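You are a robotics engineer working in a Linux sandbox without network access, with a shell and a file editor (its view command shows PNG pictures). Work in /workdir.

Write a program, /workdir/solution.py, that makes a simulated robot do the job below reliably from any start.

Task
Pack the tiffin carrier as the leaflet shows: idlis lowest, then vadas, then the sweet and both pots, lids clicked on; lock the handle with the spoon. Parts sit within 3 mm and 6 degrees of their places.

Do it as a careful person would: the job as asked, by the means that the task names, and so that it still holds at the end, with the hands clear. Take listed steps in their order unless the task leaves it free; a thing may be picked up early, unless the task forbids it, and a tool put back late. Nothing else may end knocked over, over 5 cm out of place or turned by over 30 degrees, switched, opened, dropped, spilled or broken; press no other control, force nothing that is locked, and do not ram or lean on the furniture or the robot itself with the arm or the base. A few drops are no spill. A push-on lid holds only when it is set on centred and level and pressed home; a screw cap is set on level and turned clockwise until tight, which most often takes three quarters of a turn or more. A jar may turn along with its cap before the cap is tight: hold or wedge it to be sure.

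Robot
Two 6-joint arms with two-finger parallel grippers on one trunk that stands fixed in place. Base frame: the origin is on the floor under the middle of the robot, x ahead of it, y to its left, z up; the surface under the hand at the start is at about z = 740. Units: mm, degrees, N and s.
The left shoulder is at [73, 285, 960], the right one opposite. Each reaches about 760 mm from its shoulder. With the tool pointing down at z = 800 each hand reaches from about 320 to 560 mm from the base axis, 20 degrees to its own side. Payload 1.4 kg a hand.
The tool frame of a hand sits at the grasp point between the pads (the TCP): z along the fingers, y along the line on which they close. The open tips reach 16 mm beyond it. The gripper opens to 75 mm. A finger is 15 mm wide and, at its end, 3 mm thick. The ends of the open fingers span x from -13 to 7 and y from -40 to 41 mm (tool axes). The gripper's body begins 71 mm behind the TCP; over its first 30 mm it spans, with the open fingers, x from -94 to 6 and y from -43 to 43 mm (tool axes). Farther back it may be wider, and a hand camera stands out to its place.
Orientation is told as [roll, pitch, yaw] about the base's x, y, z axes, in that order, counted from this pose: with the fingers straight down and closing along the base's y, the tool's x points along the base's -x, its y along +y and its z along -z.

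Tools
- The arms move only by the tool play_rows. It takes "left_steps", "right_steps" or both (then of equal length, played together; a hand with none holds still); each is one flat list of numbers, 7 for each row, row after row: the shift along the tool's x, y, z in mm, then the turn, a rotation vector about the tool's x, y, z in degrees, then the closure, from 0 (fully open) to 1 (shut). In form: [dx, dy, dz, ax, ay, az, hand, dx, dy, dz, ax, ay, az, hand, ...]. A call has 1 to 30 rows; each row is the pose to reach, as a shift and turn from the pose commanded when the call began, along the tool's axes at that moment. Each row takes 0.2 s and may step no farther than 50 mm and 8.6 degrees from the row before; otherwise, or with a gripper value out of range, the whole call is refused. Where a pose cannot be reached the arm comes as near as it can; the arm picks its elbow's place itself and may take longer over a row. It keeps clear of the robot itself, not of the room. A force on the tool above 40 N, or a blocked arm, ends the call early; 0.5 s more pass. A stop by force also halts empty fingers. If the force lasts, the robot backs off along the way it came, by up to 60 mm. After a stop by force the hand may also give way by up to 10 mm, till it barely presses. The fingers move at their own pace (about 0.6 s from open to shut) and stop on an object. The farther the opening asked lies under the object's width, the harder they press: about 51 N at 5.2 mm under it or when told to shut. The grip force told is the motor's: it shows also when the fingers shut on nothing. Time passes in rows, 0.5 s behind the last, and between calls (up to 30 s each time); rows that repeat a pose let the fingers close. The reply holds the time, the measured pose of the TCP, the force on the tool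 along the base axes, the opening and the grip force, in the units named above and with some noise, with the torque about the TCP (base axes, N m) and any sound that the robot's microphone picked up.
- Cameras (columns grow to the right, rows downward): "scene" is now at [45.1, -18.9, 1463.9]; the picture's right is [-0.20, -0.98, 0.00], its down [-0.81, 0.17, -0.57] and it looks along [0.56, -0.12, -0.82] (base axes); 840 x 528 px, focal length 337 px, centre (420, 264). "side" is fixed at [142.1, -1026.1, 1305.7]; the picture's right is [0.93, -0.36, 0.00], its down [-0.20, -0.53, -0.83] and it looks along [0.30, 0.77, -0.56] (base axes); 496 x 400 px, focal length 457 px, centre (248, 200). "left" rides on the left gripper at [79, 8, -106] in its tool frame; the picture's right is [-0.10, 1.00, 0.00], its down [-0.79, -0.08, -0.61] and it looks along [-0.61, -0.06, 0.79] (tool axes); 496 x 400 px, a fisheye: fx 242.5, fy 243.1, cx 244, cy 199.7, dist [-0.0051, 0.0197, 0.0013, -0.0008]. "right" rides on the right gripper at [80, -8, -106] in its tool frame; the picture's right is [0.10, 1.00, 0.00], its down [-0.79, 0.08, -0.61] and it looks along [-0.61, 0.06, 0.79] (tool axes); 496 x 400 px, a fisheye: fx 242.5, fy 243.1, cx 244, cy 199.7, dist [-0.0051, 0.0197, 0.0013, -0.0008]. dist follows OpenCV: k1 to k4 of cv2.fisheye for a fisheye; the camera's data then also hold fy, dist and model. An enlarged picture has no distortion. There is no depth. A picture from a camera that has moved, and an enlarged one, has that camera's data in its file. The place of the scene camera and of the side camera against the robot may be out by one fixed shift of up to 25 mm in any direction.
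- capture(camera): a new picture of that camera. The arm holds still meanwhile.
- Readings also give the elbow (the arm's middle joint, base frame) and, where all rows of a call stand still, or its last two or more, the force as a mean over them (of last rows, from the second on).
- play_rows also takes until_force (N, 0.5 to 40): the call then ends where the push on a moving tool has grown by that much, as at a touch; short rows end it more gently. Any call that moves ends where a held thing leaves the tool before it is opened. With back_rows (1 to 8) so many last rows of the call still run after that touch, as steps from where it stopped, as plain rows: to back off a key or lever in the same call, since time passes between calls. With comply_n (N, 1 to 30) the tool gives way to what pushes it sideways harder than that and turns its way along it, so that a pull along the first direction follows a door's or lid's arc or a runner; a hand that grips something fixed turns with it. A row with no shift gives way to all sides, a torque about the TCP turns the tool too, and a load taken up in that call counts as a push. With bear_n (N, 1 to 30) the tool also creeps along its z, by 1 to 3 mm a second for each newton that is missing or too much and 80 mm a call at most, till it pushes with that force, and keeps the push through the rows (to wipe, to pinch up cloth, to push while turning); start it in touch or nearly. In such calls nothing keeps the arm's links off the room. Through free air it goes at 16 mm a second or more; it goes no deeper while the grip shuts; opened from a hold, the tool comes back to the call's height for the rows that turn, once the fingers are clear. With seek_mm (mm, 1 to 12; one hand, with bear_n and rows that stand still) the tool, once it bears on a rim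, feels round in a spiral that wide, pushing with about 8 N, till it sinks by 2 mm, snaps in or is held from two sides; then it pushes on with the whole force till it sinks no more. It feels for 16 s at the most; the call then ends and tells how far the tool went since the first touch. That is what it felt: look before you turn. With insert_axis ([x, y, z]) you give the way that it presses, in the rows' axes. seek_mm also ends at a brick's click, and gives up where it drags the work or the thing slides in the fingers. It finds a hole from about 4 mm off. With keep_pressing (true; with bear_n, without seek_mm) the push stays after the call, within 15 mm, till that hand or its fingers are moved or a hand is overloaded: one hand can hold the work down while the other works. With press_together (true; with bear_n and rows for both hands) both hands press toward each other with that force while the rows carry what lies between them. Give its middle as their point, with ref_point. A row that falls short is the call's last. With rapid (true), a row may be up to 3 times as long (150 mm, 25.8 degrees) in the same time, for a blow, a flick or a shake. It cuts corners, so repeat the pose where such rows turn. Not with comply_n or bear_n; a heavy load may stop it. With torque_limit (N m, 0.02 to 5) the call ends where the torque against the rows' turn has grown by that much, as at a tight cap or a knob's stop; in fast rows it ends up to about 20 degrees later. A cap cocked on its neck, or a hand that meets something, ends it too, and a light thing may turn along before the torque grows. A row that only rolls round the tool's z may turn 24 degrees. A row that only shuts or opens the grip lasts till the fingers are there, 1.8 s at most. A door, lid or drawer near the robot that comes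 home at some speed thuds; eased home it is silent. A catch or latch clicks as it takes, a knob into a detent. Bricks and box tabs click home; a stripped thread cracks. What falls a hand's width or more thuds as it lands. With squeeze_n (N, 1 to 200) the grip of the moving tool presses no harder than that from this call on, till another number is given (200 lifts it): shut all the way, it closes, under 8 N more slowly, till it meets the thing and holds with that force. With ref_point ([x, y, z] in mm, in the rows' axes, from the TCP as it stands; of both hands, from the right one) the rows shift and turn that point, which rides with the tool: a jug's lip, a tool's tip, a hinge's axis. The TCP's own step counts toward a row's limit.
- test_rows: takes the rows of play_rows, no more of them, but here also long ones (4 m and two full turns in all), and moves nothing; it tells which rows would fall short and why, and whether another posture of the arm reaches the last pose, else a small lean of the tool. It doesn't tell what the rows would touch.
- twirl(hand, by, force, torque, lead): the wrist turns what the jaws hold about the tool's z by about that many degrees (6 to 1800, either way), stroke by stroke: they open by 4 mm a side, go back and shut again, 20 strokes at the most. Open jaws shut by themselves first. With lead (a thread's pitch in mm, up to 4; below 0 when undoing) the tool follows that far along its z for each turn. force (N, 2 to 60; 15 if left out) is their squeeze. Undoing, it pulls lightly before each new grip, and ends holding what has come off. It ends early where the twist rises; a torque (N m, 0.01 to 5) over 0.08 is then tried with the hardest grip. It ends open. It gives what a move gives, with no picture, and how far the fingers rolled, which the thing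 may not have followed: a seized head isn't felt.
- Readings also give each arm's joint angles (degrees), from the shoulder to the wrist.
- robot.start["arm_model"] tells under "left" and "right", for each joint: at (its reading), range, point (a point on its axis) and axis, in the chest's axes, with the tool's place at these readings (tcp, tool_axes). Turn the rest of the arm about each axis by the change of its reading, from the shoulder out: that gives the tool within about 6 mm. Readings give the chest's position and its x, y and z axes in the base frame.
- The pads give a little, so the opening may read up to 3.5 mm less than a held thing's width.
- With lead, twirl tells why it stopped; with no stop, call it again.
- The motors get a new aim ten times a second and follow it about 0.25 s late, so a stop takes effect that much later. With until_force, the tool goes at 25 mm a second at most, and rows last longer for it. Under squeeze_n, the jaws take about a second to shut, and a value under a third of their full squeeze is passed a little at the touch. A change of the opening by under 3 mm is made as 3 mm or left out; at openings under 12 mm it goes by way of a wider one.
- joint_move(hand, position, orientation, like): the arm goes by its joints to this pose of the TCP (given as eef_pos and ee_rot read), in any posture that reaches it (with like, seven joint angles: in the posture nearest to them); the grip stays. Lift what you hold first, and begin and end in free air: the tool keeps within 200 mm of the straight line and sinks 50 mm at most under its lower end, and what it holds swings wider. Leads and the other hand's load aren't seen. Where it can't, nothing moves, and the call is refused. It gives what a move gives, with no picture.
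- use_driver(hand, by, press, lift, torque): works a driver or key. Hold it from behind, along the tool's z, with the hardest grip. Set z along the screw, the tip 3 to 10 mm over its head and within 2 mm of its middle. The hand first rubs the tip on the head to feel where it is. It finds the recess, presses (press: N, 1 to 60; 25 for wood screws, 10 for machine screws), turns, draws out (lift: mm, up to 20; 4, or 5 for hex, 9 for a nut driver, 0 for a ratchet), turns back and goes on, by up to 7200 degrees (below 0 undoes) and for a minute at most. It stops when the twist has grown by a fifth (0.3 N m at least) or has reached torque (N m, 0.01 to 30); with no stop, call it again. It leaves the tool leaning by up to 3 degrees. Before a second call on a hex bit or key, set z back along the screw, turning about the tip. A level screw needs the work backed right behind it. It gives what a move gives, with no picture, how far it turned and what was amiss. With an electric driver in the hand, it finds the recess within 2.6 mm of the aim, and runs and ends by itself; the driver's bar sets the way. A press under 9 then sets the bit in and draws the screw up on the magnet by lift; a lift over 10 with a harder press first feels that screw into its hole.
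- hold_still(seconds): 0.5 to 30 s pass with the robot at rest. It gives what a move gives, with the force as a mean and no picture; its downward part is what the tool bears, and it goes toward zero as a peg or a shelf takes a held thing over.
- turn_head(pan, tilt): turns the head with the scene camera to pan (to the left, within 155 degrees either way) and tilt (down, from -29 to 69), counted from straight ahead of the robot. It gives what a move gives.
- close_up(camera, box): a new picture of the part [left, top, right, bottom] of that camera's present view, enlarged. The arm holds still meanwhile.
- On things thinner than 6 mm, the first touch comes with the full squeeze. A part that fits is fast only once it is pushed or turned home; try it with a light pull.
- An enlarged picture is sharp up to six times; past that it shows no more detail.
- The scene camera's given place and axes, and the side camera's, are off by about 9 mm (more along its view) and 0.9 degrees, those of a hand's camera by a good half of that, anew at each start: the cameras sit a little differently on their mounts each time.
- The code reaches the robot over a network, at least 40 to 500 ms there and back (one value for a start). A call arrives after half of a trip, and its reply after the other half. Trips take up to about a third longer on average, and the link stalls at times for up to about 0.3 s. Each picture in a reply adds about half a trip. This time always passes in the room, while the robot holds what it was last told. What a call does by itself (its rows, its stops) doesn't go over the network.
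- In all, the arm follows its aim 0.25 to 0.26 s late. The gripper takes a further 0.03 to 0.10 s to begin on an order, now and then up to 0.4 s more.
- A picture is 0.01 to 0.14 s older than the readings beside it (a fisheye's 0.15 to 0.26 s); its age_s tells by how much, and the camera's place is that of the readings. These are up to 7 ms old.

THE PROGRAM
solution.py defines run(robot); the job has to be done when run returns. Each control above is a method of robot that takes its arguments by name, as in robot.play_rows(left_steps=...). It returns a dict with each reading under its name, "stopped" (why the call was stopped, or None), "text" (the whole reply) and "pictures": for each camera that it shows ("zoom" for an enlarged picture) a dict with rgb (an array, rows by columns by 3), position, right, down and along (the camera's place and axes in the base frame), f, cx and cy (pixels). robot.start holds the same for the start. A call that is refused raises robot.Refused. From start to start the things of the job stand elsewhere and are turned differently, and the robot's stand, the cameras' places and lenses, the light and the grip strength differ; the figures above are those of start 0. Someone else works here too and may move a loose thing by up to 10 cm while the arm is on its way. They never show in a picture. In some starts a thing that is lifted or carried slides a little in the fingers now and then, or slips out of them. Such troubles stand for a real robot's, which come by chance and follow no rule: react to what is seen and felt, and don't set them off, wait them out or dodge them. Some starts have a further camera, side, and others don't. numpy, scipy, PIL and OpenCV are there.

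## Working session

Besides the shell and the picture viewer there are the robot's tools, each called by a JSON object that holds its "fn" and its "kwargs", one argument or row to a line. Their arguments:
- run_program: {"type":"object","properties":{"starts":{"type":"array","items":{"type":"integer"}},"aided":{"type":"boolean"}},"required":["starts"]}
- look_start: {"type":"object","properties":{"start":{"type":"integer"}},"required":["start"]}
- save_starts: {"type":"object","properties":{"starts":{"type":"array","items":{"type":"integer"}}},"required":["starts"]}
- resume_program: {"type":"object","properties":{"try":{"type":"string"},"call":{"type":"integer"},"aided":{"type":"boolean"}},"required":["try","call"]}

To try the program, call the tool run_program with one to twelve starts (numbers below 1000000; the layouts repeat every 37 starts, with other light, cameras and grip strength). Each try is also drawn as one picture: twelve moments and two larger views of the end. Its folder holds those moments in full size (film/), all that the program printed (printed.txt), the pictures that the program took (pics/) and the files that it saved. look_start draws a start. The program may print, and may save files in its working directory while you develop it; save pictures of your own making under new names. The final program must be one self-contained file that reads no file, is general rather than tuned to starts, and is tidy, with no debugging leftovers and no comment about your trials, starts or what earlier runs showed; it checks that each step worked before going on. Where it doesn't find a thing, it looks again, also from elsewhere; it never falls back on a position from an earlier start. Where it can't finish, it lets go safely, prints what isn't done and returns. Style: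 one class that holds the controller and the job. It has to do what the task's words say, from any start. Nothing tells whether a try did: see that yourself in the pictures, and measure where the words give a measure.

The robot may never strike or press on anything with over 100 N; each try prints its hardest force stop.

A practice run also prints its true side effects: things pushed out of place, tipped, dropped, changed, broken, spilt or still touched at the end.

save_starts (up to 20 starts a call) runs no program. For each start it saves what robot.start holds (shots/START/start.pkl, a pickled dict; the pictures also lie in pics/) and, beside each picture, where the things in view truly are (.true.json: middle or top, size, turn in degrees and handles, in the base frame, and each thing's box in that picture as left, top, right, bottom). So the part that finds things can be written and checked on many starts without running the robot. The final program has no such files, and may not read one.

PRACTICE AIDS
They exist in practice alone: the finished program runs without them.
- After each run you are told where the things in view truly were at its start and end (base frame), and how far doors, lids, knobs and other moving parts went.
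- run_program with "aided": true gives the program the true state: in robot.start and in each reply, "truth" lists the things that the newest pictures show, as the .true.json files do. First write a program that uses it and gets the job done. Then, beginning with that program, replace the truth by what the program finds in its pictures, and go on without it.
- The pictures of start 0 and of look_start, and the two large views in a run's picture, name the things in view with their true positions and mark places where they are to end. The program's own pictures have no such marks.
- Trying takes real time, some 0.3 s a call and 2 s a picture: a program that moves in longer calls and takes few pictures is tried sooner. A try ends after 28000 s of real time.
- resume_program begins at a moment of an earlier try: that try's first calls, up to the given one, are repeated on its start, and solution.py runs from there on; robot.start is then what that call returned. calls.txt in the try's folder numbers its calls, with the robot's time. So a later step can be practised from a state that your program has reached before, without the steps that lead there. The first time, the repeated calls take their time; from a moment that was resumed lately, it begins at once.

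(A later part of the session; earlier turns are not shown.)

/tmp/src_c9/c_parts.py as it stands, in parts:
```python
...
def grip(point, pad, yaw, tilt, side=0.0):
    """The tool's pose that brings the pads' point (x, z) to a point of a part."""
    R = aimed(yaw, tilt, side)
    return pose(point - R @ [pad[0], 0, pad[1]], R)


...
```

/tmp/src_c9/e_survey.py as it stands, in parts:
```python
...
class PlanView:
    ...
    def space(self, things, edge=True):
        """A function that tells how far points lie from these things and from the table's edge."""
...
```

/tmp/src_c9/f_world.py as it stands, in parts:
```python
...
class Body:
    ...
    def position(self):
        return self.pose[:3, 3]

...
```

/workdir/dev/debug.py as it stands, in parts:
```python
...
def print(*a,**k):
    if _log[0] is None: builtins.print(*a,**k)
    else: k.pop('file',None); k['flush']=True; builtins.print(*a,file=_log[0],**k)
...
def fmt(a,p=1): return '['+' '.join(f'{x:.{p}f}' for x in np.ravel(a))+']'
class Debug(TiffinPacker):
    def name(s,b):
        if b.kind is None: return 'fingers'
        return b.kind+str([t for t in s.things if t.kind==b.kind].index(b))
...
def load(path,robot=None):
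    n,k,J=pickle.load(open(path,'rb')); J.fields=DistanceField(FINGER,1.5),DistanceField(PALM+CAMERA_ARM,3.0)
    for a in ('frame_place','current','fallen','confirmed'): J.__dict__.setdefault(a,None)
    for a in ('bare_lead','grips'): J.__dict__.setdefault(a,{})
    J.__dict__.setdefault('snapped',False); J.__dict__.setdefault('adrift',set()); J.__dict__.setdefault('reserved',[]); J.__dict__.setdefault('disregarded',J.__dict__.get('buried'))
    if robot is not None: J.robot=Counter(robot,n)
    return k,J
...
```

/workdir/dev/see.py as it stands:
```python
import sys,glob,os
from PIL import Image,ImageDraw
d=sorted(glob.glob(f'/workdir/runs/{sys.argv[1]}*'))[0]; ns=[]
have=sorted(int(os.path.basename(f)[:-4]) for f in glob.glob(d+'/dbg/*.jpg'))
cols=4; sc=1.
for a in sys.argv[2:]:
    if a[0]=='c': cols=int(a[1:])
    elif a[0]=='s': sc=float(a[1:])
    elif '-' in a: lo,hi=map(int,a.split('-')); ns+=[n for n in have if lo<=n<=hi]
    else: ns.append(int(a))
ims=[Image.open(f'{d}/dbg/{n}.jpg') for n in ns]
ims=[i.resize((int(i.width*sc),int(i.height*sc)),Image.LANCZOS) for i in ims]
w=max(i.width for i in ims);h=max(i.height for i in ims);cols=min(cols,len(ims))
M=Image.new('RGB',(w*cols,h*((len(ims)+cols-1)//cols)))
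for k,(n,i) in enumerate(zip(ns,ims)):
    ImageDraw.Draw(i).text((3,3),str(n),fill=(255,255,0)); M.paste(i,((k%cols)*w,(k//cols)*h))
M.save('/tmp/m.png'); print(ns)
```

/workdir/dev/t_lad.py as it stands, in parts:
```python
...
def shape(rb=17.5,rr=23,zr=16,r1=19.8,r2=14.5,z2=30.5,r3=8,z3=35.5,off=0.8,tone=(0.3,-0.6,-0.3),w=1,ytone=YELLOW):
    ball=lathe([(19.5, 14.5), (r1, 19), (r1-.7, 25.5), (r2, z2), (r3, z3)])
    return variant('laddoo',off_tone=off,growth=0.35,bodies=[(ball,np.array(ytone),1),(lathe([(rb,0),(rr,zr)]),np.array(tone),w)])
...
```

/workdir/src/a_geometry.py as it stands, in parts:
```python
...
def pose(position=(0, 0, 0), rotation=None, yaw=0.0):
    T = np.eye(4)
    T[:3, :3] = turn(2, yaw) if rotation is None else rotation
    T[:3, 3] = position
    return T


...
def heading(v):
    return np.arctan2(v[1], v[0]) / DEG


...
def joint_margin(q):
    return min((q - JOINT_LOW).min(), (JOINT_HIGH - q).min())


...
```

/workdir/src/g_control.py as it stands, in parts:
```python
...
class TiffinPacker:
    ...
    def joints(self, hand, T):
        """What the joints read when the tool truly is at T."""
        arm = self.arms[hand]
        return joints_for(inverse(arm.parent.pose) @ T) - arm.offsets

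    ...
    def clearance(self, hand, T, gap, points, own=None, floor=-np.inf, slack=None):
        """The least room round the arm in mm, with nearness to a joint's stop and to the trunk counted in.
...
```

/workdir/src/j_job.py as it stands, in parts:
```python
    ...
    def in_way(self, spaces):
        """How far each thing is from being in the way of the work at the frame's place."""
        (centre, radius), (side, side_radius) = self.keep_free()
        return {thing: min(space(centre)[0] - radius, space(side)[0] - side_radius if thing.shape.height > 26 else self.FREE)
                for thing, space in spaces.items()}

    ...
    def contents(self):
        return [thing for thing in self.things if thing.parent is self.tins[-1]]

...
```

```bash
cd /workdir; grep -h "gap .* 0 {'squeeze_n': \(30\|10\)}" runs/02*/log.txt | awk '{print $(NF-2)}' | sort | uniq -c | tr '\n' ' '; echo; sed -n '/#291 TAKE/,/#33[0-9] /p' runs/028_start6/log.txt | grep -v "reach\|gap" | cut -c1-150 | head -40; W=200 dev/lg 028_start6 4 5 | grep -v "anchor\|STOP"
```

```text
     38 0.0       3 0.5       1 0.7 
  #291 TAKE idli1 left tilt 32 side -8 room 15/5 at [395 185 744]
      #294 travel left to [-18 351 -160 -12 32 -8] miss 2.0
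      ~295 l idli1 ok1 sc 0.72 sh 0.94 su 2 ch [-1.0 1.7 -1.0 0.1 0.1 0.1] pr [1.7 1.6 1.4]
      ~297 l idli1 ok1 sc 0.64 sh 1.00 su 1 ch [-0.4 -0.5 0.2 -0.1 0.1 -0.0] pr [1.0 0.5 0.8]
      ~303 l idli1 ok2 sc 0.58 sh 0.86 su 0 ch [0.2 -0.0 -0.5 -0.1 -0.2 -0.2] pr [1.7 0.9 1.1]
  #303 taken True in hand off [-0.4 -0.0 -0.8 -0.1 -0.1 -0.3]
      #304 travel left to [-45 564 -130 -7 32 -8] miss 48.5
      ~305 l tin1 ok2 sc 0.60 sh 0.87 su 1 ch [-0.7 -0.5 0.7 0.1 -0.0 -0.2] pr [2.2 1.9 1.6]
      ~305 l idli1 ok2 sc 0.60 sh 0.58 su 0 ch [0.3 -0.1 -0.1 -0.1 -0.1 -0.1] pr [1.1 0.3 0.6]
      ~305 l idli0 ok1 sc 0.65 sh 0.70 su 3 ch [-0.2 -0.4 -0.0 -0.1 0.1 -0.0] pr [0.3 0.2 0.5]
      ~308 l tin1 ok1 sc 0.72 sh 0.73 su 1 ch [-0.7 0.3 0.4 0.1 -0.0 -0.0] pr [1.0 1.3 1.2]
      ~308 l idli1 ok2 sc 0.50 sh 0.85 su 9 ch [0.3 -0.5 -0.9 -0.3 0.8 -0.1] pr [1.1 0.4 0.6]
      ~308 l idli0 ok1 sc 0.75 sh 0.55 su 2 ch [-0.1 -0.3 -0.0 -0.1 0.0 -0.3] pr [0.3 0.2 0.4]
      ~312 l tin1 ok1 sc 0.69 sh 0.73 su 1 ch [-0.6 0.4 0.1 0.1 -0.0 0.0] pr [0.8 1.0 1.0]
      ~312 l idli1 ok2 sc 0.66 sh 0.43 su 3 ch [5.7 -2.5 -3.0 -2.2 1.0 0.7] pr [1.0 0.4 0.6]
      ~312 l idli0 ok2 sc 0.71 sh 0.36 su 1 ch [-1.7 -0.0 0.1 0.0 0.0 0.4] pr [0.4 0.2 0.3]
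      ~314 l tin1 ok1 sc 0.69 sh 0.75 su 1 ch [0.5 0.4 -0.0 0.1 -0.0 -0.1] pr [0.7 0.8 0.9]
      ~314 l idli1 ok2 sc 0.54 sh 0.79 su 1 ch [0.3 0.1 -0.2 -0.4 0.3 0.4] pr [2.2 0.6 1.2]
      ~314 l idli0 ok1 sc 0.67 sh 0.35 su 0 ch [-0.2 0.1 0.1 0.0 0.0 -0.8] pr [0.8 0.4 0.4]
   #319 NOTE seat [-0.17 -0.67 -1.44]
      #323 travel left to [-52 491 -72 -79 -5 26] miss 2.3
      ~324 l tin1 ok1 sc 0.63 sh 0.92 su 1 ch [1.5 0.7 0.4 0.1 -0.1 -0.1] pr [2.4 2.1 1.8]
      ~324 l idli1 ok2 sc 0.49 sh 0.91 su 6 ch [-5.0 1.8 0.0 0.0 -0.0 -0.3] pr [2.6 2.0 0.5]
      ~324 l idli0 ok2 sc 0.57 sh 0.88 su 0 ch [0.3 0.2 -0.0 -0.0 -0.0 -0.0] pr [1.2 1.1 0.5]
   #324 NOTE idli off [-13.70 26.07 -0.00] [0.00 0.00 0.00]
   #324 NOTE push [-22.19 4.19 0.00] 4.15 -12.00 [47.00 -12.00] -8.00
      #327 travel left to [-44 585 -131 14 47 -12] miss 44.9
      ~328 l tin1 ok1 sc 0.79 sh 0.64 su 1 ch [-0.4 0.9 0.4 0.1 -0.0 0.1] pr [2.1 1.8 1.6]
      ~328 l idli1 ok2 sc 0.56 sh 0.66 su 1 ch [0.1 0.1 0.1 -0.0 -0.0 -0.2] pr [0.4 0.2 0.4]
== 028_start6
STEP 4 the first idli call 191 t 376 real 938 cpu 86
#191 TAKE idli0 left tilt 24 side 8 room 17/6 at [396 108 744]
#204 taken True [-0.5 0.1 -0.6 -1.0 2.0 -0.1]
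#222 seat [1.90 -1.60 2.30]
#229 idli off [10.31 31.97 0.00] [0.00 0.00 0.00]
#229 push [-12.41 23.35 -0.00] 3.53 0.00 [42.00 17.00] 0.00
#247 pushed [-0.37 -0.34 -0.00] [0.8, -0.7, -0.2]
#251 slide error [0.33 2.02 -0.00]
#251 idli off [2.43 8.97 -0.00] [0.10 0.60 0.00]
#251 push [-4.96 7.86 0.00] 8.00 0.00 [47.00 17.00] 8.00
#268 pushed [-0.26 -0.15 0.00] [0.2, -0.9, 0.6]
#272 slide error [0.68 1.89 -0.00]
#272 idli off [0.97 1.80 -0.00] [0.54 1.83 0.00]
#272 push [-0.66 1.93 0.00] 7.53 0.00 [47.00 17.00] 8.00
#287 pushed [0.35 -0.41 -0.00] [1.1, -1.3, -0.4]
#291 slide error [-0.07 -0.39 0.00]
#291 idli off [-0.01 0.14 -0.00] [0.49 1.58 0.00]
TRUE in frame: tin[0.7 0.7 30.0]y0t0 idli[-25.3 -15.4 21.0]y61t0
STEP 5 the second idli call 291 t 616 real 1413 cpu 125
#291 TAKE idli1 left tilt 32 side -8 room 15/5 at [395 185 744]
#303 taken True [-0.4 -0.0 -0.8 -0.1 -0.1 -0.3]
#319 seat [-0.17 -0.67 -1.44]
#324 idli off [-13.70 26.07 -0.00] [0.00 0.00 0.00]
#324 push [-22.19 4.19 0.00] 4.15 -12.00 [47.00 -12.00] -8.00
#341 pushed [2.09 -1.27 0.00] [1.2, -0.2, 0.4]
#345 slide error [1.02 5.59 -0.00]
#345 idli off [-5.44 13.36 -0.00] [0.31 1.68 0.00]
#345 push [-7.28 1.52 0.00] 5.42 0.00 [30.00 -12.00] -8.00
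#359 pushed [0.43 -0.02 -0.00] [0.4, -0.7, -0.3]
#363 slide error [-0.81 -1.66 -0.00]
#363 idli off [-2.69 5.67 -0.00] [0.06 1.18 0.00]
#363 push [-5.98 1.90 0.00] 7.17 0.00 [30.00 -12.00] -8.00
#379 pushed [0.33 -0.21 0.00] [0.6, -0.3, -0.4]
#383 slide error [-1.85 -1.92 0.00]
#383 idli off [-1.92 -1.54 0.00] [-1.14 -0.07 0.00]
#383 push [-0.19 -2.45 -0.00] -20.00
TRUE in frame: tin[0.0 0.0 30.0]y0t0 idli[24.2 -15.7 21.0]y21t0 idli[-24.0 -19.7 21.0]y48t0
```

```bash
cd /workdir; W=190 dev/lg 028_start1 12 16 | grep -v "press\|dragged\|touched"; grep -h "pot off" runs/02[67]*/log.txt | cut -c1-80 | head -20
```

```text
== 028_start1
STEP 12 the sweet call 655 t 1606 real 3600 cpu 270
#655 TAKE laddoo0 left tilt 44 side 0 room 15/8 at [426 -201 740]
#669 taken True [-0.5 -0.2 -1.3 -0.8 0.2 -0.2]
#680 seat [0.90 -1.36 3.11]
#685 laddoo off [-0.01 0.12 0.00]
TRUE in frame: tin[-0.7 0.7 30.0]y0t0 tin[0.0 0.0 76.0]y0t0 tin[0.0 0.0 122.0]y1t0 idli[-1.7 31.2 21.0]y-1t0 vada[-0.4 28.3 66.0]y-1t0 idli[24.2 -15.7 21.0]y-17t0 vada[25.0 -13.6 66.0]y-9t0 
STEP 13 the first pot call 685 t 1688 real 3804 cpu 281
#685 TAKE pot0 right tilt 42 side 0 room 30/9 at [348 -140 740]
#699 taken True [0.1 -0.4 -1.5 -0.3 0.7 -0.2]
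#714 seat [1.43 0.79 1.56]
#718 pot off [-1.49 2.14 0.00]
#718 TAKE pot0 right tilt 40 side 0 room 7/9 at [472 -28 842]
#727 taken True [-0.3 0.2 -0.9 0.1 0.4 0.4]
#740 seat [-0.18 0.05 -0.16]
#744 pot off [1.06 -0.61 -0.00]
TRUE in frame: tin[-0.7 0.7 30.0]y0t0 tin[0.0 0.0 76.0]y0t0 tin[0.0 0.0 122.0]y1t0 idli[-1.7 31.2 21.0]y-1t0 vada[-0.4 28.3 66.0]y-1t0 idli[24.2 -15.7 21.0]y-17t0 vada[25.0 -13.6 66.0]y-9t0 
STEP 14 the second pot call 744 t 1824 real 4198 cpu 295
#744 TAKE pot1 right tilt 10 side 0 room 39/6 at [506 -451 740]
#754 taken True [-0.5 -0.3 -0.2 -0.5 -0.4 0.4]
#770 seat [0.82 -0.07 -0.18]
#774 pot off [-1.28 1.23 -0.00]
#774 TAKE pot1 right tilt 8 side 0 room 5/6 at [434 -65 842]
#784 taken True [1.5 -0.1 -0.7 -0.1 -0.3 0.1]
#796 seat [0.10 0.29 -0.32]
#800 pot off [-0.70 -0.92 -0.00]
TRUE in frame: tin[-0.7 0.7 30.0]y0t0 tin[0.0 0.0 76.0]y0t0 tin[0.0 0.0 122.0]y1t0 idli[-1.7 31.2 21.0]y-1t0 vada[-0.4 28.3 66.0]y-1t0 idli[24.2 -15.7 21.0]y-17t0 vada[25.0 -13.6 66.0]y-9t0 
STEP 15 the first pot's lid call 800 t 1947 real 4556 cpu 307
#800 TAKE cap0 right tilt 38 side 0 room 17/5 at [497 -260 740]
#811 taken True [-1.9 -0.2 -0.5 -0.2 -0.3 -0.1]
#824 seat [0.48 0.42 0.89]
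#828 cap on pot [-0.13 -0.31 24.85 -0.77 -0.40 -10.10]
#828 touch right 10 [90.00 16.00 0.00]
#850 TEXT heard: snap
#853 cap off [-1.21 0.70 0.00]
TRUE in frame: tin[-0.7 0.7 30.0]y0t0 tin[-0.7 0.7 76.0]y0t0 tin[-0.7 0.7 122.0]y0t0 idli[-2.4 31.9 21.0]y-2t0 vada[-1.1 29.0 66.0]y-1t0 idli[23.5 -15.0 21.0]y-17t0 vada[24.3 -12.9 66.0]y-9t
STEP 16 the second pot's lid call 853 t 2052 real 4825 cpu 317
#853 TAKE cap1 right tilt 10 side 0 room 39/5 at [382 -308 740]
#862 taken True [-0.5 -0.2 -0.1 -0.1 -0.7 0.2]
#872 seat [0.68 -0.60 -0.51]
#876 cap on pot [0.57 -0.59 24.95 0.64 -0.95 -0.22]
#876 touch right 9.99 [78.00 6.00 -1.50]
#893 TEXT heard: snap
#896 cap off [-2.69 0.90 0.00]
#896 touch right 10 [39.00 14.00 0.00]
#910 slide error [-1.18 0.60 0.00]
#910 cap off [-1.98 0.71 0.00]
#910 touch right 10 [39.00 14.00 0.00]
#924 slide error [-0.78 0.52 0.00]
#924 cap off [-2.16 0.75 0.00]
#924 touch right 10 [39.00 14.00 0.00]
#937 slide error [-0.82 0.28 0.00]
#937 cap off [-2.20 0.78 0.00]
#937 touch right 10 [39.00 14.00 0.00]
#952 slide error [-0.73 0.15 0.00]
#952 cap off [-1.85 0.65 0.00]
TRUE in frame: tin[-0.7 0.7 30.0]y0t0 tin[0.0 0.0 76.0]y0t0 tin[0.0 0.0 122.0]y0t0 idli[-1.7 31.2 21.0]y-2t0 vada[-0.4 28.3 66.0]y-1t0 idli[24.2 -15.7 21.0]y-17t0 vada[25.0 -13.6 66.0]y-9t0 
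   #294 NOTE pot off [1.96 -0.51 0.00]
   #323 NOTE pot off [-0.55 -0.18 0.00]
   #353 NOTE pot off [2.25 -0.32 0.00]
   #377 NOTE pot off [-0.09 -0.42 0.00]
   #279 NOTE pot off [-3.14 0.34 0.00]
   #306 NOTE pot off [-0.83 1.13 0.00]
   #340 NOTE pot off [-1.46 0.42 -0.00]
```

```bash
cd /workdir; python - <<'E'
exec(open('/workdir/dev/debug.py').read())
for ck in (5,6):
    k,J=load(f'runs/028_start6/ck{ck}.pkl')
    print([(J.name(t),fmt(t.local[:3,3])) for t in J.contents()])
E
sed -n '/#324 NOTE idli off/,/^STEP 6/p' runs/028_start6/log.txt | grep "~.*idli0" | cut -c1-120; python dev/see.py 028_start6 312 324 345 363 383 s0.75 c3
```

```text
[('idli0', '[-26.0 -14.9 5.9]')]
[('idli0', '[-24.6 -19.8 6.1]'), ('idli1', '[24.1 -16.5 6.0]')]
      ~345 l idli0 ok2 sc 0.53 sh 0.65 su 9 ch [-3.1 -0.8 0.1 0.0 0.0 0.1] pr [1.1 1.0 0.5]
      ~363 l idli0 ok2 sc 0.59 sh 0.84 su 0 ch [-0.3 -0.1 0.0 0.0 0.0 -0.1] pr [1.1 1.0 0.4]
      ~383 l idli0 ok2 sc 0.59 sh 0.86 su 0 ch [-0.0 -0.1 0.0 0.0 0.0 0.3] pr [1.1 1.0 0.4]
[312, 324, 345, 363, 383]
```

View /tmp/m.png

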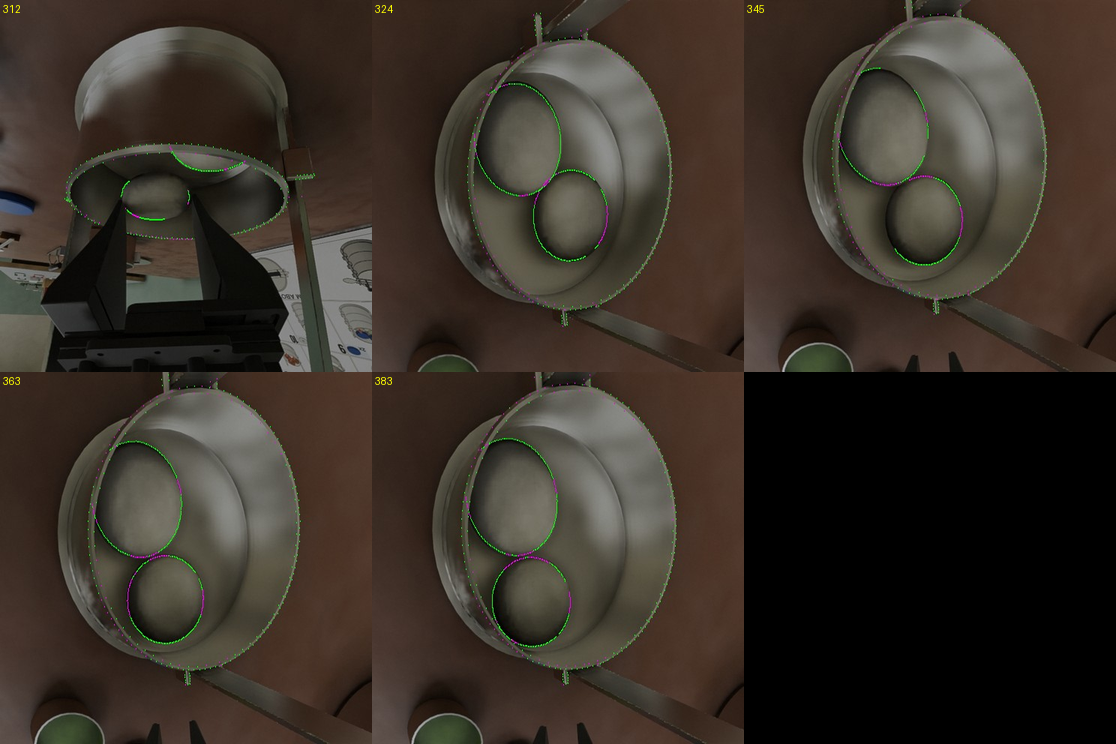

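```bash
cd /workdir; cat > /tmp/fp.py <<'E'
exec(open('/workdir/dev/debug.py').read())
k,J=load('runs/028_start4/ck2.pkl'); self=J
duties = [("left", grip(BACK + [0, 0, height], (2, 13), 90, 30)) for height in (20, 130)]
duties += [("right", grip(np.array([20, -53, 262]), (-8, -7), 200, 30))]
duties += [("right", grip(FRONT_RIGHT + [0, 0, 160], (0, 10), 150, 12))]
duties += [("right", grip(np.array([x, 0, SPOON_SEAT]), (4, 14), 180, 38)) for x in (75, 230)]
spaces, edge = self.spaces(), self.view.space([])
print([(J.name(t),fmt(t.position[:2],0)) for t in J.things])
out=[]
for x, y, yaw in product(range(330, 541, 10), range(-220, 161, 10), (-24,-12, 0, 12, 24, 34,45)):
    spot = self.frame_place = pose((x, y, TABLE), yaw=heading([x, y] - SHOULDER["left"][:2]) - 90 + yaw)
    m=[joint_margin(self.joints(hand, spot @ T)) for hand, T in duties]
    if min(m)<-3: continue
    gaps = self.in_way(spaces)
    fixed={J.name(t):round(g) for t,g in gaps.items() if g<12 and (not t.shape.grips or t.kind in('idli','vada'))}
    out.append((min(list(fixed.values())+[12])+min(min(m),5),x,y,yaw,fmt(m,0),fixed,[J.name(t) for t,g in gaps.items() if g<12 and J.name(t) not in fixed],round(edge(spot[:3,3])[0]),round(self.clearance("right", spot @ duties[-1][1], 14, np.zeros((0, 3))))))
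for o in sorted(out,key=lambda o:-o[0])[:14]: print(o[1:])
E
python /tmp/fp.py; cat dev/mock.py | head -70; sed -n 1,98p src/e_survey.py | grep -A22 "def space"
```

```text
[('leaflet0', '[769 -207]'), ('tray0', '[362 39]'), ('idli0', '[390 120]'), ('lid0', '[616 -676]'), ('idli1', '[400 42]'), ('idli2', '[409 -35]'), ('spoon0', '[303 -597]'), ('vada0', '[332 -45]'), ('vada1', '[323 33]'), ('vada2', '[313 110]'), ('cap0', '[309 -352]'), ('cap1', '[295 -266]'), ('pot0', '[396 -306]'), ('pot1', '[313 -452]'), ('tin0', '[553 178]'), ('tin1', '[572 -18]'), ('tin2', '[482 -462]'), ('frame0', '[547 -265]'), ('laddoo0', '[367 -221]'), ('handle0', '[384 -678]'), ('rest0', '[307 -579]')]
(350, -170, 24, '[27 8 19 29 37 5]', {'tray0': 11}, ['laddoo0'], 134, 13)
(360, -170, 12, '[26 6 25 28 33 5]', {'tray0': 11}, ['laddoo0'], 144, -24)
(360, -170, -12, '[26 6 31 26 29 4]', {'tray0': 11}, ['laddoo0'], 144, -87)
(340, -180, 24, '[25 4 19 29 35 2]', {}, ['cap1', 'laddoo0'], 124, 3)
(350, -180, 12, '[24 2 24 28 31 1]', {}, ['laddoo0'], 134, -32)
(350, -170, 34, '[24 2 13 28 34 4]', {'tray0': 11}, ['laddoo0'], 134, 10)
(350, -170, 12, '[29 12 25 28 31 1]', {'tray0': 11}, ['laddoo0'], 134, -36)
(360, -170, 24, '[24 1 19 28 39 7]', {'tray0': 11}, ['laddoo0'], 144, 19)
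(340, -170, 24, '[30 13 19 29 35 3]', {'tray0': 9}, ['laddoo0'], 124, 5)
(340, -170, 34, '[28 8 14 28 34 3]', {'tray0': 9}, ['laddoo0'], 124, 5)
(330, -180, 24, '[28 10 19 29 33 -0]', {}, ['cap1', 'laddoo0'], 114, -4)
(360, -170, -24, '[24 0 32 24 31 3]', {'tray0': 11}, ['laddoo0'], 144, -52)
(360, -170, 0, '[27 7 29 27 29 0]', {'tray0': 11}, ['laddoo0'], 144, -77)
(350, -170, -24, '[27 8 31 24 30 -0]', {'tray0': 11}, ['laddoo0'], 134, -51)
# perfect robot, no pictures: tests the planning alone
exec(open('/workdir/dev/core.py').read())
import types
_mod=types.ModuleType('tiffin_dev'); sys.modules['tiffin_dev']=_mod
for _c in (Body,Arm,Estimate,PlanView): _c.__module__='tiffin_dev'; setattr(_mod,_c.__name__,_c)
Body.__getstate__=lambda s:{k:v for k,v in s.__dict__.items() if k!='shape'}
def _bs(s,d): s.__dict__.update(d); s.shape=SHAPES.get(s.kind)
Body.__setstate__=_bs
class Mock(TiffinPacker):
    def __init__(s,n,verbose):
        class R: start=pickle.load(open(f'/workdir/shots/{n}/start.pkl','rb'))
        super().__init__(R); s.n=n; s.reply=dict(s.reply); s.v=verbose; s.log=[]; s.rows=0
    def play(s,hand,path,**o):
        q=s.joints(hand,path[-1]); s.rows+=len(path)
        m=min(joint_margin(s.joints(hand,T)) for T in path)
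        if m<0: s.log.append(f'LIMIT{m:.0f}')
        s.arms[hand].read=q; s.lead[hand]*=0; s.arms[hand].correct(); return True
    def set_gap(s,hand,gap,**o): s.arms[hand].gap=max(gap,s.w if 'squeeze_n' in o else 0); s.w=0
    def look(s,c,things,*a,**k): return things
    def look_at(s,*a,**k): return True
    def calibrate(s,h): pass
    def travel(s,hand,goal,**k):
        try: super().travel(hand,goal,**k)
        except Trouble:
            pickle.dump((hand,goal,{k:v for k,v in s.__dict__.items() if k not in('robot','fields','set_gap')}),open(f'/tmp/trav{s.n}.pkl','wb')); raise
    def shut_on(s,hand,thing): s.arms[hand].gap=thing.shape.width; return True
    def press(s,cap):
        h=super().press(cap); s.snapped=True; return h
    def take(s,thing,way):
        sg=s.set_gap
        def f(hand,gap,**o): s.w=thing.shape.width; sg(hand,gap,**o)
        s.set_gap=f; P=to_polar(way.grip)
        s.log.append(f"{thing.kind}:{way.hand[0]}{P[4]:.0f}/{P[5]:.0f}({way.take_room:.0f},{way.put_room:.0f})")
        r=super().take(thing,way); del s.set_gap; return r
    def pull_nearer(s,t): s.log.append('PULL'); super().pull_nearer(t)
    def seat(s,h,p,d=0): return super().seat(h,p,0)
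    def put_on_table(s,hand,place): s.log.append(f'>[{place[0,3]:.0f},{place[1,3]:.0f},{heading(place[:,0]):.0f}]'); super().put_on_table(hand,place)
    def note(s,*a):
        if a[0]=='pull': s.log.append(f'<{a[1]},{a[2][0]},{a[3]},off{a[4]:.0f},t{180-a[5]:.0f},r{a[6]:.1f}>')
        if a[0]=='touch': s.log.append(f't{a[1][0]}{a[2]:.1f}<{wrap(a[3][0]-heading(s.frame.pose[:,0])):.0f},{a[3][1]:.0f},{a[3][2]:.0f}>')
    def find_all(s):
        L,top=pickle.load(open(f'/workdir/dev/layout{s.n}.pkl','rb'))
        s.view=PlanView.__new__(PlanView); s.view.top=top
        for k,T in L: s.things.append(s.world.add(Body(trued(T),kind=k),np.ones(6)*.1))
        s.frame=s.loose('frame')[0]
if __name__=='__main__':
    import traceback
    for n in map(int,sys.argv[1:]):
        J=Mock(n,True); t0=time.time(); J.w=0
        try:
            for nm,st in J.steps(): J.current=None; st()
        except Trouble as e: J.log.append('TROUBLE '+str(e)+' @'+'/'.join(f.name for f in traceback.extract_tb(e.__traceback__)[2:]))
        print(n,f'{time.time()-t0:.0f}s rows',J.rows,' '.join(J.log),flush=True)
    def space(self, things, edge=True):
        """A function that tells how far points lie from these things and from the table's edge."""
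        free = self.top.copy() if edge else np.ones_like(self.top)
        for thing in things:
            corners = (moved(thing.pose, thing.shape.footprint)[:, :2] - self.LOW)[:, ::-1] / self.CELL
            cv2.fillConvexPoly(free, corners.round().astype(np.int32), 0)
        distance = cv2.distanceTransform(free, cv2.DIST_L2, 5) * self.CELL
        return lambda points: ndimage.map_coordinates(
            distance, ((np.atleast_2d(points)[:, :2] - self.LOW) / self.CELL).T, order=1)

    def stencil(self, mark, yaw):
        """Weights that count a colour inside a mark's patches and against it round them."""
        half = int(max(np.hypot(*patch[:, :2].T).max() for patch in mark.patches) / self.CELL) + 7
        inside, ignored = np.zeros((2,) + (2 * half + 1,) * 2, np.uint8)
        for canvas, patches in ((inside, mark.patches), (ignored, mark.ignored)):
            for patch in patches:
                corners = (patch @ turn(2, yaw).T)[:, 1::-1] / self.CELL + half
                cv2.fillConvexPoly(canvas, (corners * 16).round().astype(np.int32), 1, shift=4)
        away = cv2.distanceTransform(1 - inside, cv2.DIST_L2, 3) * self.CELL
        ring = (away > 5) & (away < 16) & (ignored == 0)
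        return (inside / inside.sum() - ring / ring.sum()).astype(np.float32)

    def candidates(self, mark, count):
```

```bash
cd /workdir; ls dev shots | tr '\n' ' '; grep -l "layout{" dev/*.py; cat dev/core.py; cat dev/layouts.py 2>/dev/null | head -40; sed -i 's/if min(m)<-3: continue/if min(m)<-12 or x<480: continue/; s/+\[12\])+min(min(m),5)/+[6])+min(min(m),5)/' /tmp/fp.py; python /tmp/fp.py | tail -14
```

```text
dev: __pycache__ batch.py cal0.py core.py core0.py debug.py dim.json dim2.json dumps.py edit.py exp009.py fitfinger.py fr1.py fr2.py fr3.py fr4.py fr5.py fr6.py fric.py go.py kin.py kinfit.py kinfit2.py layout0.pkl layout10.pkl layout11.pkl layout13.pkl layout16.pkl layout17.pkl layout18.pkl layout3.pkl layout5.pkl layout7.pkl layout8.pkl layout9.pkl leaf.py leaflet.png lg mock.py old_push.txt ortho0.py outl.py over.py plan.py plot.py poses.pkl replay.py see.py shapes0.py show.py solids0.py study.py study2.py study3.py study4.py study5.py t_direct.py t_direct2.py t_fail.py t_fric.py t_fric2.py t_grip.py t_lad.py t_match.py t_plan.py t_pot.py t_push.py t_reach.py t_rec.py t_spoon.py t_tin.py t_touch.py t_trav.py x1.py x2.py x3.py x_drag.py x_shut.py  shots: 0 1 10 11 12 13 14 15 16 17 18 19 2 3 4 5 6 7 8 9 dev/mock.py
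import os; os.environ["OPENBLAS_NUM_THREADS"]="1"
import pickle, json, glob, time, sys
_src=''.join(open(f).read() for f in sorted(glob.glob('/workdir/src/*.py'))); _f=f'/tmp/all_{hash(_src)%1000 if 0 else 0}.py'; open(_f,'w').write(_src); exec(compile(_src,_f,'exec'))
np.set_printoptions(precision=2,suppress=True,linewidth=200)
from PIL import Image, ImageDraw
def grid(ims,out='/tmp/m.png',cols=4,scale=1.,labels=None):
    ims=[Image.fromarray(np.clip(i,0,255).astype(np.uint8)) for i in ims]
    if scale!=1: ims=[i.resize((int(i.width*scale),int(i.height*scale)),Image.LANCZOS) for i in ims]
    w=max(i.width for i in ims); h=max(i.height for i in ims); rows=(len(ims)+cols-1)//cols
    M=Image.new('RGB',(w*min(cols,len(ims)),h*rows))
    for k,i in enumerate(ims):
        if labels is not None: ImageDraw.Draw(i).text((3,3),str(labels[k]),fill=(255,255,0))
        M.paste(i,((k%cols)*w,(k//cols)*h))
    M.save(out)
def draw(im,fit,ok=True):
    for u,s in zip(fit.line.pixels,fit.support):
        x,y=int(u[0]),int(u[1]); im[y,x]=im[y-1,x]=((0,255,0) if ok else (255,255,0)) if s>.4 else (255,0,255)
KIND={'tiffin frame':'frame','tiffin tin':'tin','idli':'idli','vada':'vada','chutney pot':'pot','laddoo sweet':'laddoo','tiffin lid':'lid','carrying handle':'handle','tiffin spoon':'spoon'}
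def survey_data():
    out={}
    for d in glob.glob('/workdir/runs/013_start*')+glob.glob('/workdir/runs/009_start*'):
        L=pickle.load(open(d+'/log.pkl','rb')); P=[e for e in L if e['kind']=='pic' and e['h']=='scene']
        out[int(d.split('start')[1])]=([e['pic'] for e in P],P[0]['truth'] or L[0]['r']['truth'])
    return dict(sorted(out.items()))
(520, -20, 12, '[23 1 3 -7 41 34]', {'tray0': -3}, ['tin1'], 307, 39)
(520, -20, 0, '[24 2 11 -7 50 47]', {'tray0': -3}, ['tin1'], 307, 39)
(510, -30, 12, '[25 4 7 4 43 35]', {'tray0': -15}, ['tin1'], 297, 39)
(510, -30, 0, '[26 6 14 4 52 47]', {'tray0': -15}, ['tin1'], 297, 39)
(510, -20, 12, '[29 11 6 2 43 35]', {'tray0': -13}, ['tin1'], 297, 39)
(510, -20, 0, '[29 12 13 1 51 47]', {'tray0': -13}, ['tin1'], 297, 39)
(510, -30, -12, '[25 4 19 2 56 38]', {'tray0': -15}, ['tin1'], 297, 36)
(510, -20, -12, '[29 11 18 -0 56 39]', {'tray0': -13}, ['tin1'], 297, 39)
(510, -10, 12, '[32 16 5 -2 42 36]', {'tray0': -12}, ['tin1'], 297, 39)
(510, -10, 0, '[33 17 12 -2 51 48]', {'tray0': -12}, ['tin1'], 297, 39)
(510, -10, -12, '[32 16 17 -5 56 39]', {'tray0': -12}, ['tin1'], 297, 39)
(510, -30, -24, '[23 -2 20 -1 58 35]', {'tray0': -15}, ['tin1'], 297, 22)
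(510, -20, 24, '[27 7 -4 0 31 19]', {'tray0': -13}, ['tin1'], 297, 39)
(510, -20, -24, '[26 7 19 -4 57 36]', {'tray0': -13}, ['tin1'], 297, 28)
```

```bash
cd /workdir; grep "TRUE in frame\|^STEP 1[3-7]" runs/028_start1/log.txt | sed -n '/STEP 13/,/STEP 17/p' | sed 's/TRUE in frame:.*\(tin\[[^]]*122.0\]\)/\1/' | grep -o "^STEP [0-9]*\|tin\[[^]]*122.0\]\|pot\[[^]]*\]\|laddoo\[[^]]*\]" | tr '\n' ' '; echo; sed -n '/^STEP 16/,/#896/p' runs/028_start1/log.txt | grep "press\|~8[79]" | cut -c1-150; grep -h "pot\[" runs/02[67]*/log.txt | grep -o "pot\[[^]]*\]" | uniq | tr '\n' ' '
```

```text
STEP 13 tin[0.0 0.0 122.0] pot[-24.6 -16.1 117.0] laddoo[-0.3 31.1 120.0] STEP 14 tin[0.0 0.0 122.0] pot[-24.6 -16.1 117.0] pot[25.6 -15.8 117.0] laddoo[-0.3 31.1 120.0] STEP 15 tin[-0.7 0.7 122.0] pot[-28.1 -13.9 117.0] pot[24.2 -15.7 117.0] laddoo[-0.3 31.1 120.0] STEP 16 tin[0.0 0.0 122.0] pot[-27.4 -14.6 117.0] pot[23.5 -15.0 117.0] laddoo[0.4 30.4 120.0] STEP 17 
      ~870 r tin1 ok1 sc 0.77 sh 0.71 su 3 ch [0.1 0.8 -0.0 0.0 0.0 -0.1] pr [0.7 0.5 0.5]
      ~870 r cap1 ok1 sc 0.67 sh 0.96 su 0 ch [0.1 0.0 -0.0 -0.1 -0.2 0.0] pr [0.7 0.3 0.8]
      ~870 r pot1 ok2 sc 0.49 sh 0.28 su 1 ch [-0.2 -0.1 0.1 -0.0 0.0 0.2] pr [0.3 0.2 0.3]
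      ~870 r cap0 ok1 sc 0.81 sh 0.36 su 0 ch [-0.0 -0.0 0.0 0.0 -0.0 0.0] pr [0.3 0.2 0.4]
      ~870 r laddoo0 REJ2 sc 0.56 sh 0.21 su 1 ch [0.1 -0.3 0.0 0.0 0.0 -0.4] pr [0.2 0.3 0.3]
      ~876 r tin1 ok1 sc 0.80 sh 0.91 su 1 ch [-0.7 -1.4 0.1 -0.1 0.1 0.1] pr [1.9 1.8 1.1]
      ~876 r cap1 ok1 sc 0.69 sh 0.89 su 0 ch [0.1 0.3 0.8 0.7 -0.8 -0.1] pr [2.0 1.9 2.2]
      ~876 r pot1 REJ2 sc 0.36 sh 0.43 su 2 ch [1.7 3.6 0.0 0.0 -0.0 -1.1] pr [1.0 1.0 0.3]
      ~876 r cap0 ok1 sc 0.69 sh 1.00 su 0 ch [0.1 0.1 0.0 -0.0 0.0 -0.0] pr [1.0 1.0 0.4]
      ~876 r laddoo0 ok2 sc 0.59 sh 0.76 su 1 ch [0.3 0.1 0.0 0.0 -0.0 0.1] pr [1.0 1.0 0.3]
      ~879 r tin1 ok1 sc 0.77 sh 0.80 su 0 ch [0.0 -0.2 -0.2 -0.0 -0.0 -0.1] pr [1.3 1.4 1.1]
      ~879 r cap1 ok1 sc 0.73 sh 0.81 su 2 ch [0.5 0.2 -1.4 1.2 0.4 0.2] pr [0.6 0.3 1.5]
   #882 NOTE press [0.01 0.02 0.48] [0.00 0.00 -3.00] [0.25 0.10 3.10]
   #883 NOTE press [0.59 -0.27 -0.22] [0.15 0.06 -7.50] [-0.25 1.20 5.90]
   #884 NOTE press [0.15 0.72 -0.44] [-0.35 0.95 -12.00] [0.45 -0.30 6.50]
   #885 NOTE press [0.64 0.42 -0.75] [-0.16 0.36 -16.50] [0.15 0.40 6.90]
   #886 NOTE press [0.58 0.34 -1.08] [-0.45 0.36 -21.00] [-0.55 -0.20 7.60]
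   #887 NOTE press [0.30 0.06 -1.66] [-1.12 0.05 -25.50] [-0.45 0.00 10.10]
   #888 NOTE press [0.15 0.35 -2.09] [-1.57 0.03 -30.00] [-1.15 0.20 11.60]
   #889 NOTE press [0.17 0.46 -2.41] [-2.34 -0.05 -34.50] [-1.45 -1.20 12.10]
   #890 NOTE press [0.50 0.37 -2.64] [-3.30 -1.04 -39.00] [-1.65 -0.10 13.10]
   #891 NOTE press [0.54 0.77 -3.24] [-4.59 -1.31 -43.50] [-1.55 0.10 14.80]
   #892 NOTE press [0.78 0.67 -3.64] [-5.84 -1.69 -48.00] [-2.45 -0.10 15.60]
   #893 NOTE press [0.53 0.48 -4.94] [-7.77 -2.14 -52.50] [-1.95 -0.70 18.70]
      ~896 r tin1 ok1 sc 0.79 sh 0.90 su 3 ch [0.0 3.3 0.2 0.1 0.0 -0.2] pr [2.1 2.1 1.3]
      ~896 r cap1 ok1 sc 0.71 sh 0.85 su 2 ch [1.5 -0.5 0.1 0.0 -0.0 0.0] pr [1.8 1.8 0.4]
      ~896 r cap0 ok1 sc 0.70 sh 0.90 su 0 ch [0.0 -0.1 0.0 -0.0 -0.0 -0.1] pr [1.0 1.0 0.4]
      ~896 r laddoo0 ok2 sc 0.49 sh 0.68 su 1 ch [-0.2 -0.0 0.0 0.0 -0.0 0.1] pr [1.0 1.0 0.3]
pot[-25.7 -15.5 117.0] pot[27.0 -15.9 117.0] pot[-25.7 -15.5 117.0] pot[30.6 -15.9 117.0] pot[-14.1 -15.1 117.0] pot[30.6 -15.9 117.0] pot[-16.0 -14.0 117.0] pot[-26.7 -13.7 117.0] pot[25.2 -14.6 117.0] pot[-26.7 -13.7 117.0] pot[25.2 -14.6 117.0] pot[-26.7 -13.7 117.0] pot[27.7 -19.0 117.0] pot[-29.0 -13.8 117.0] 
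```

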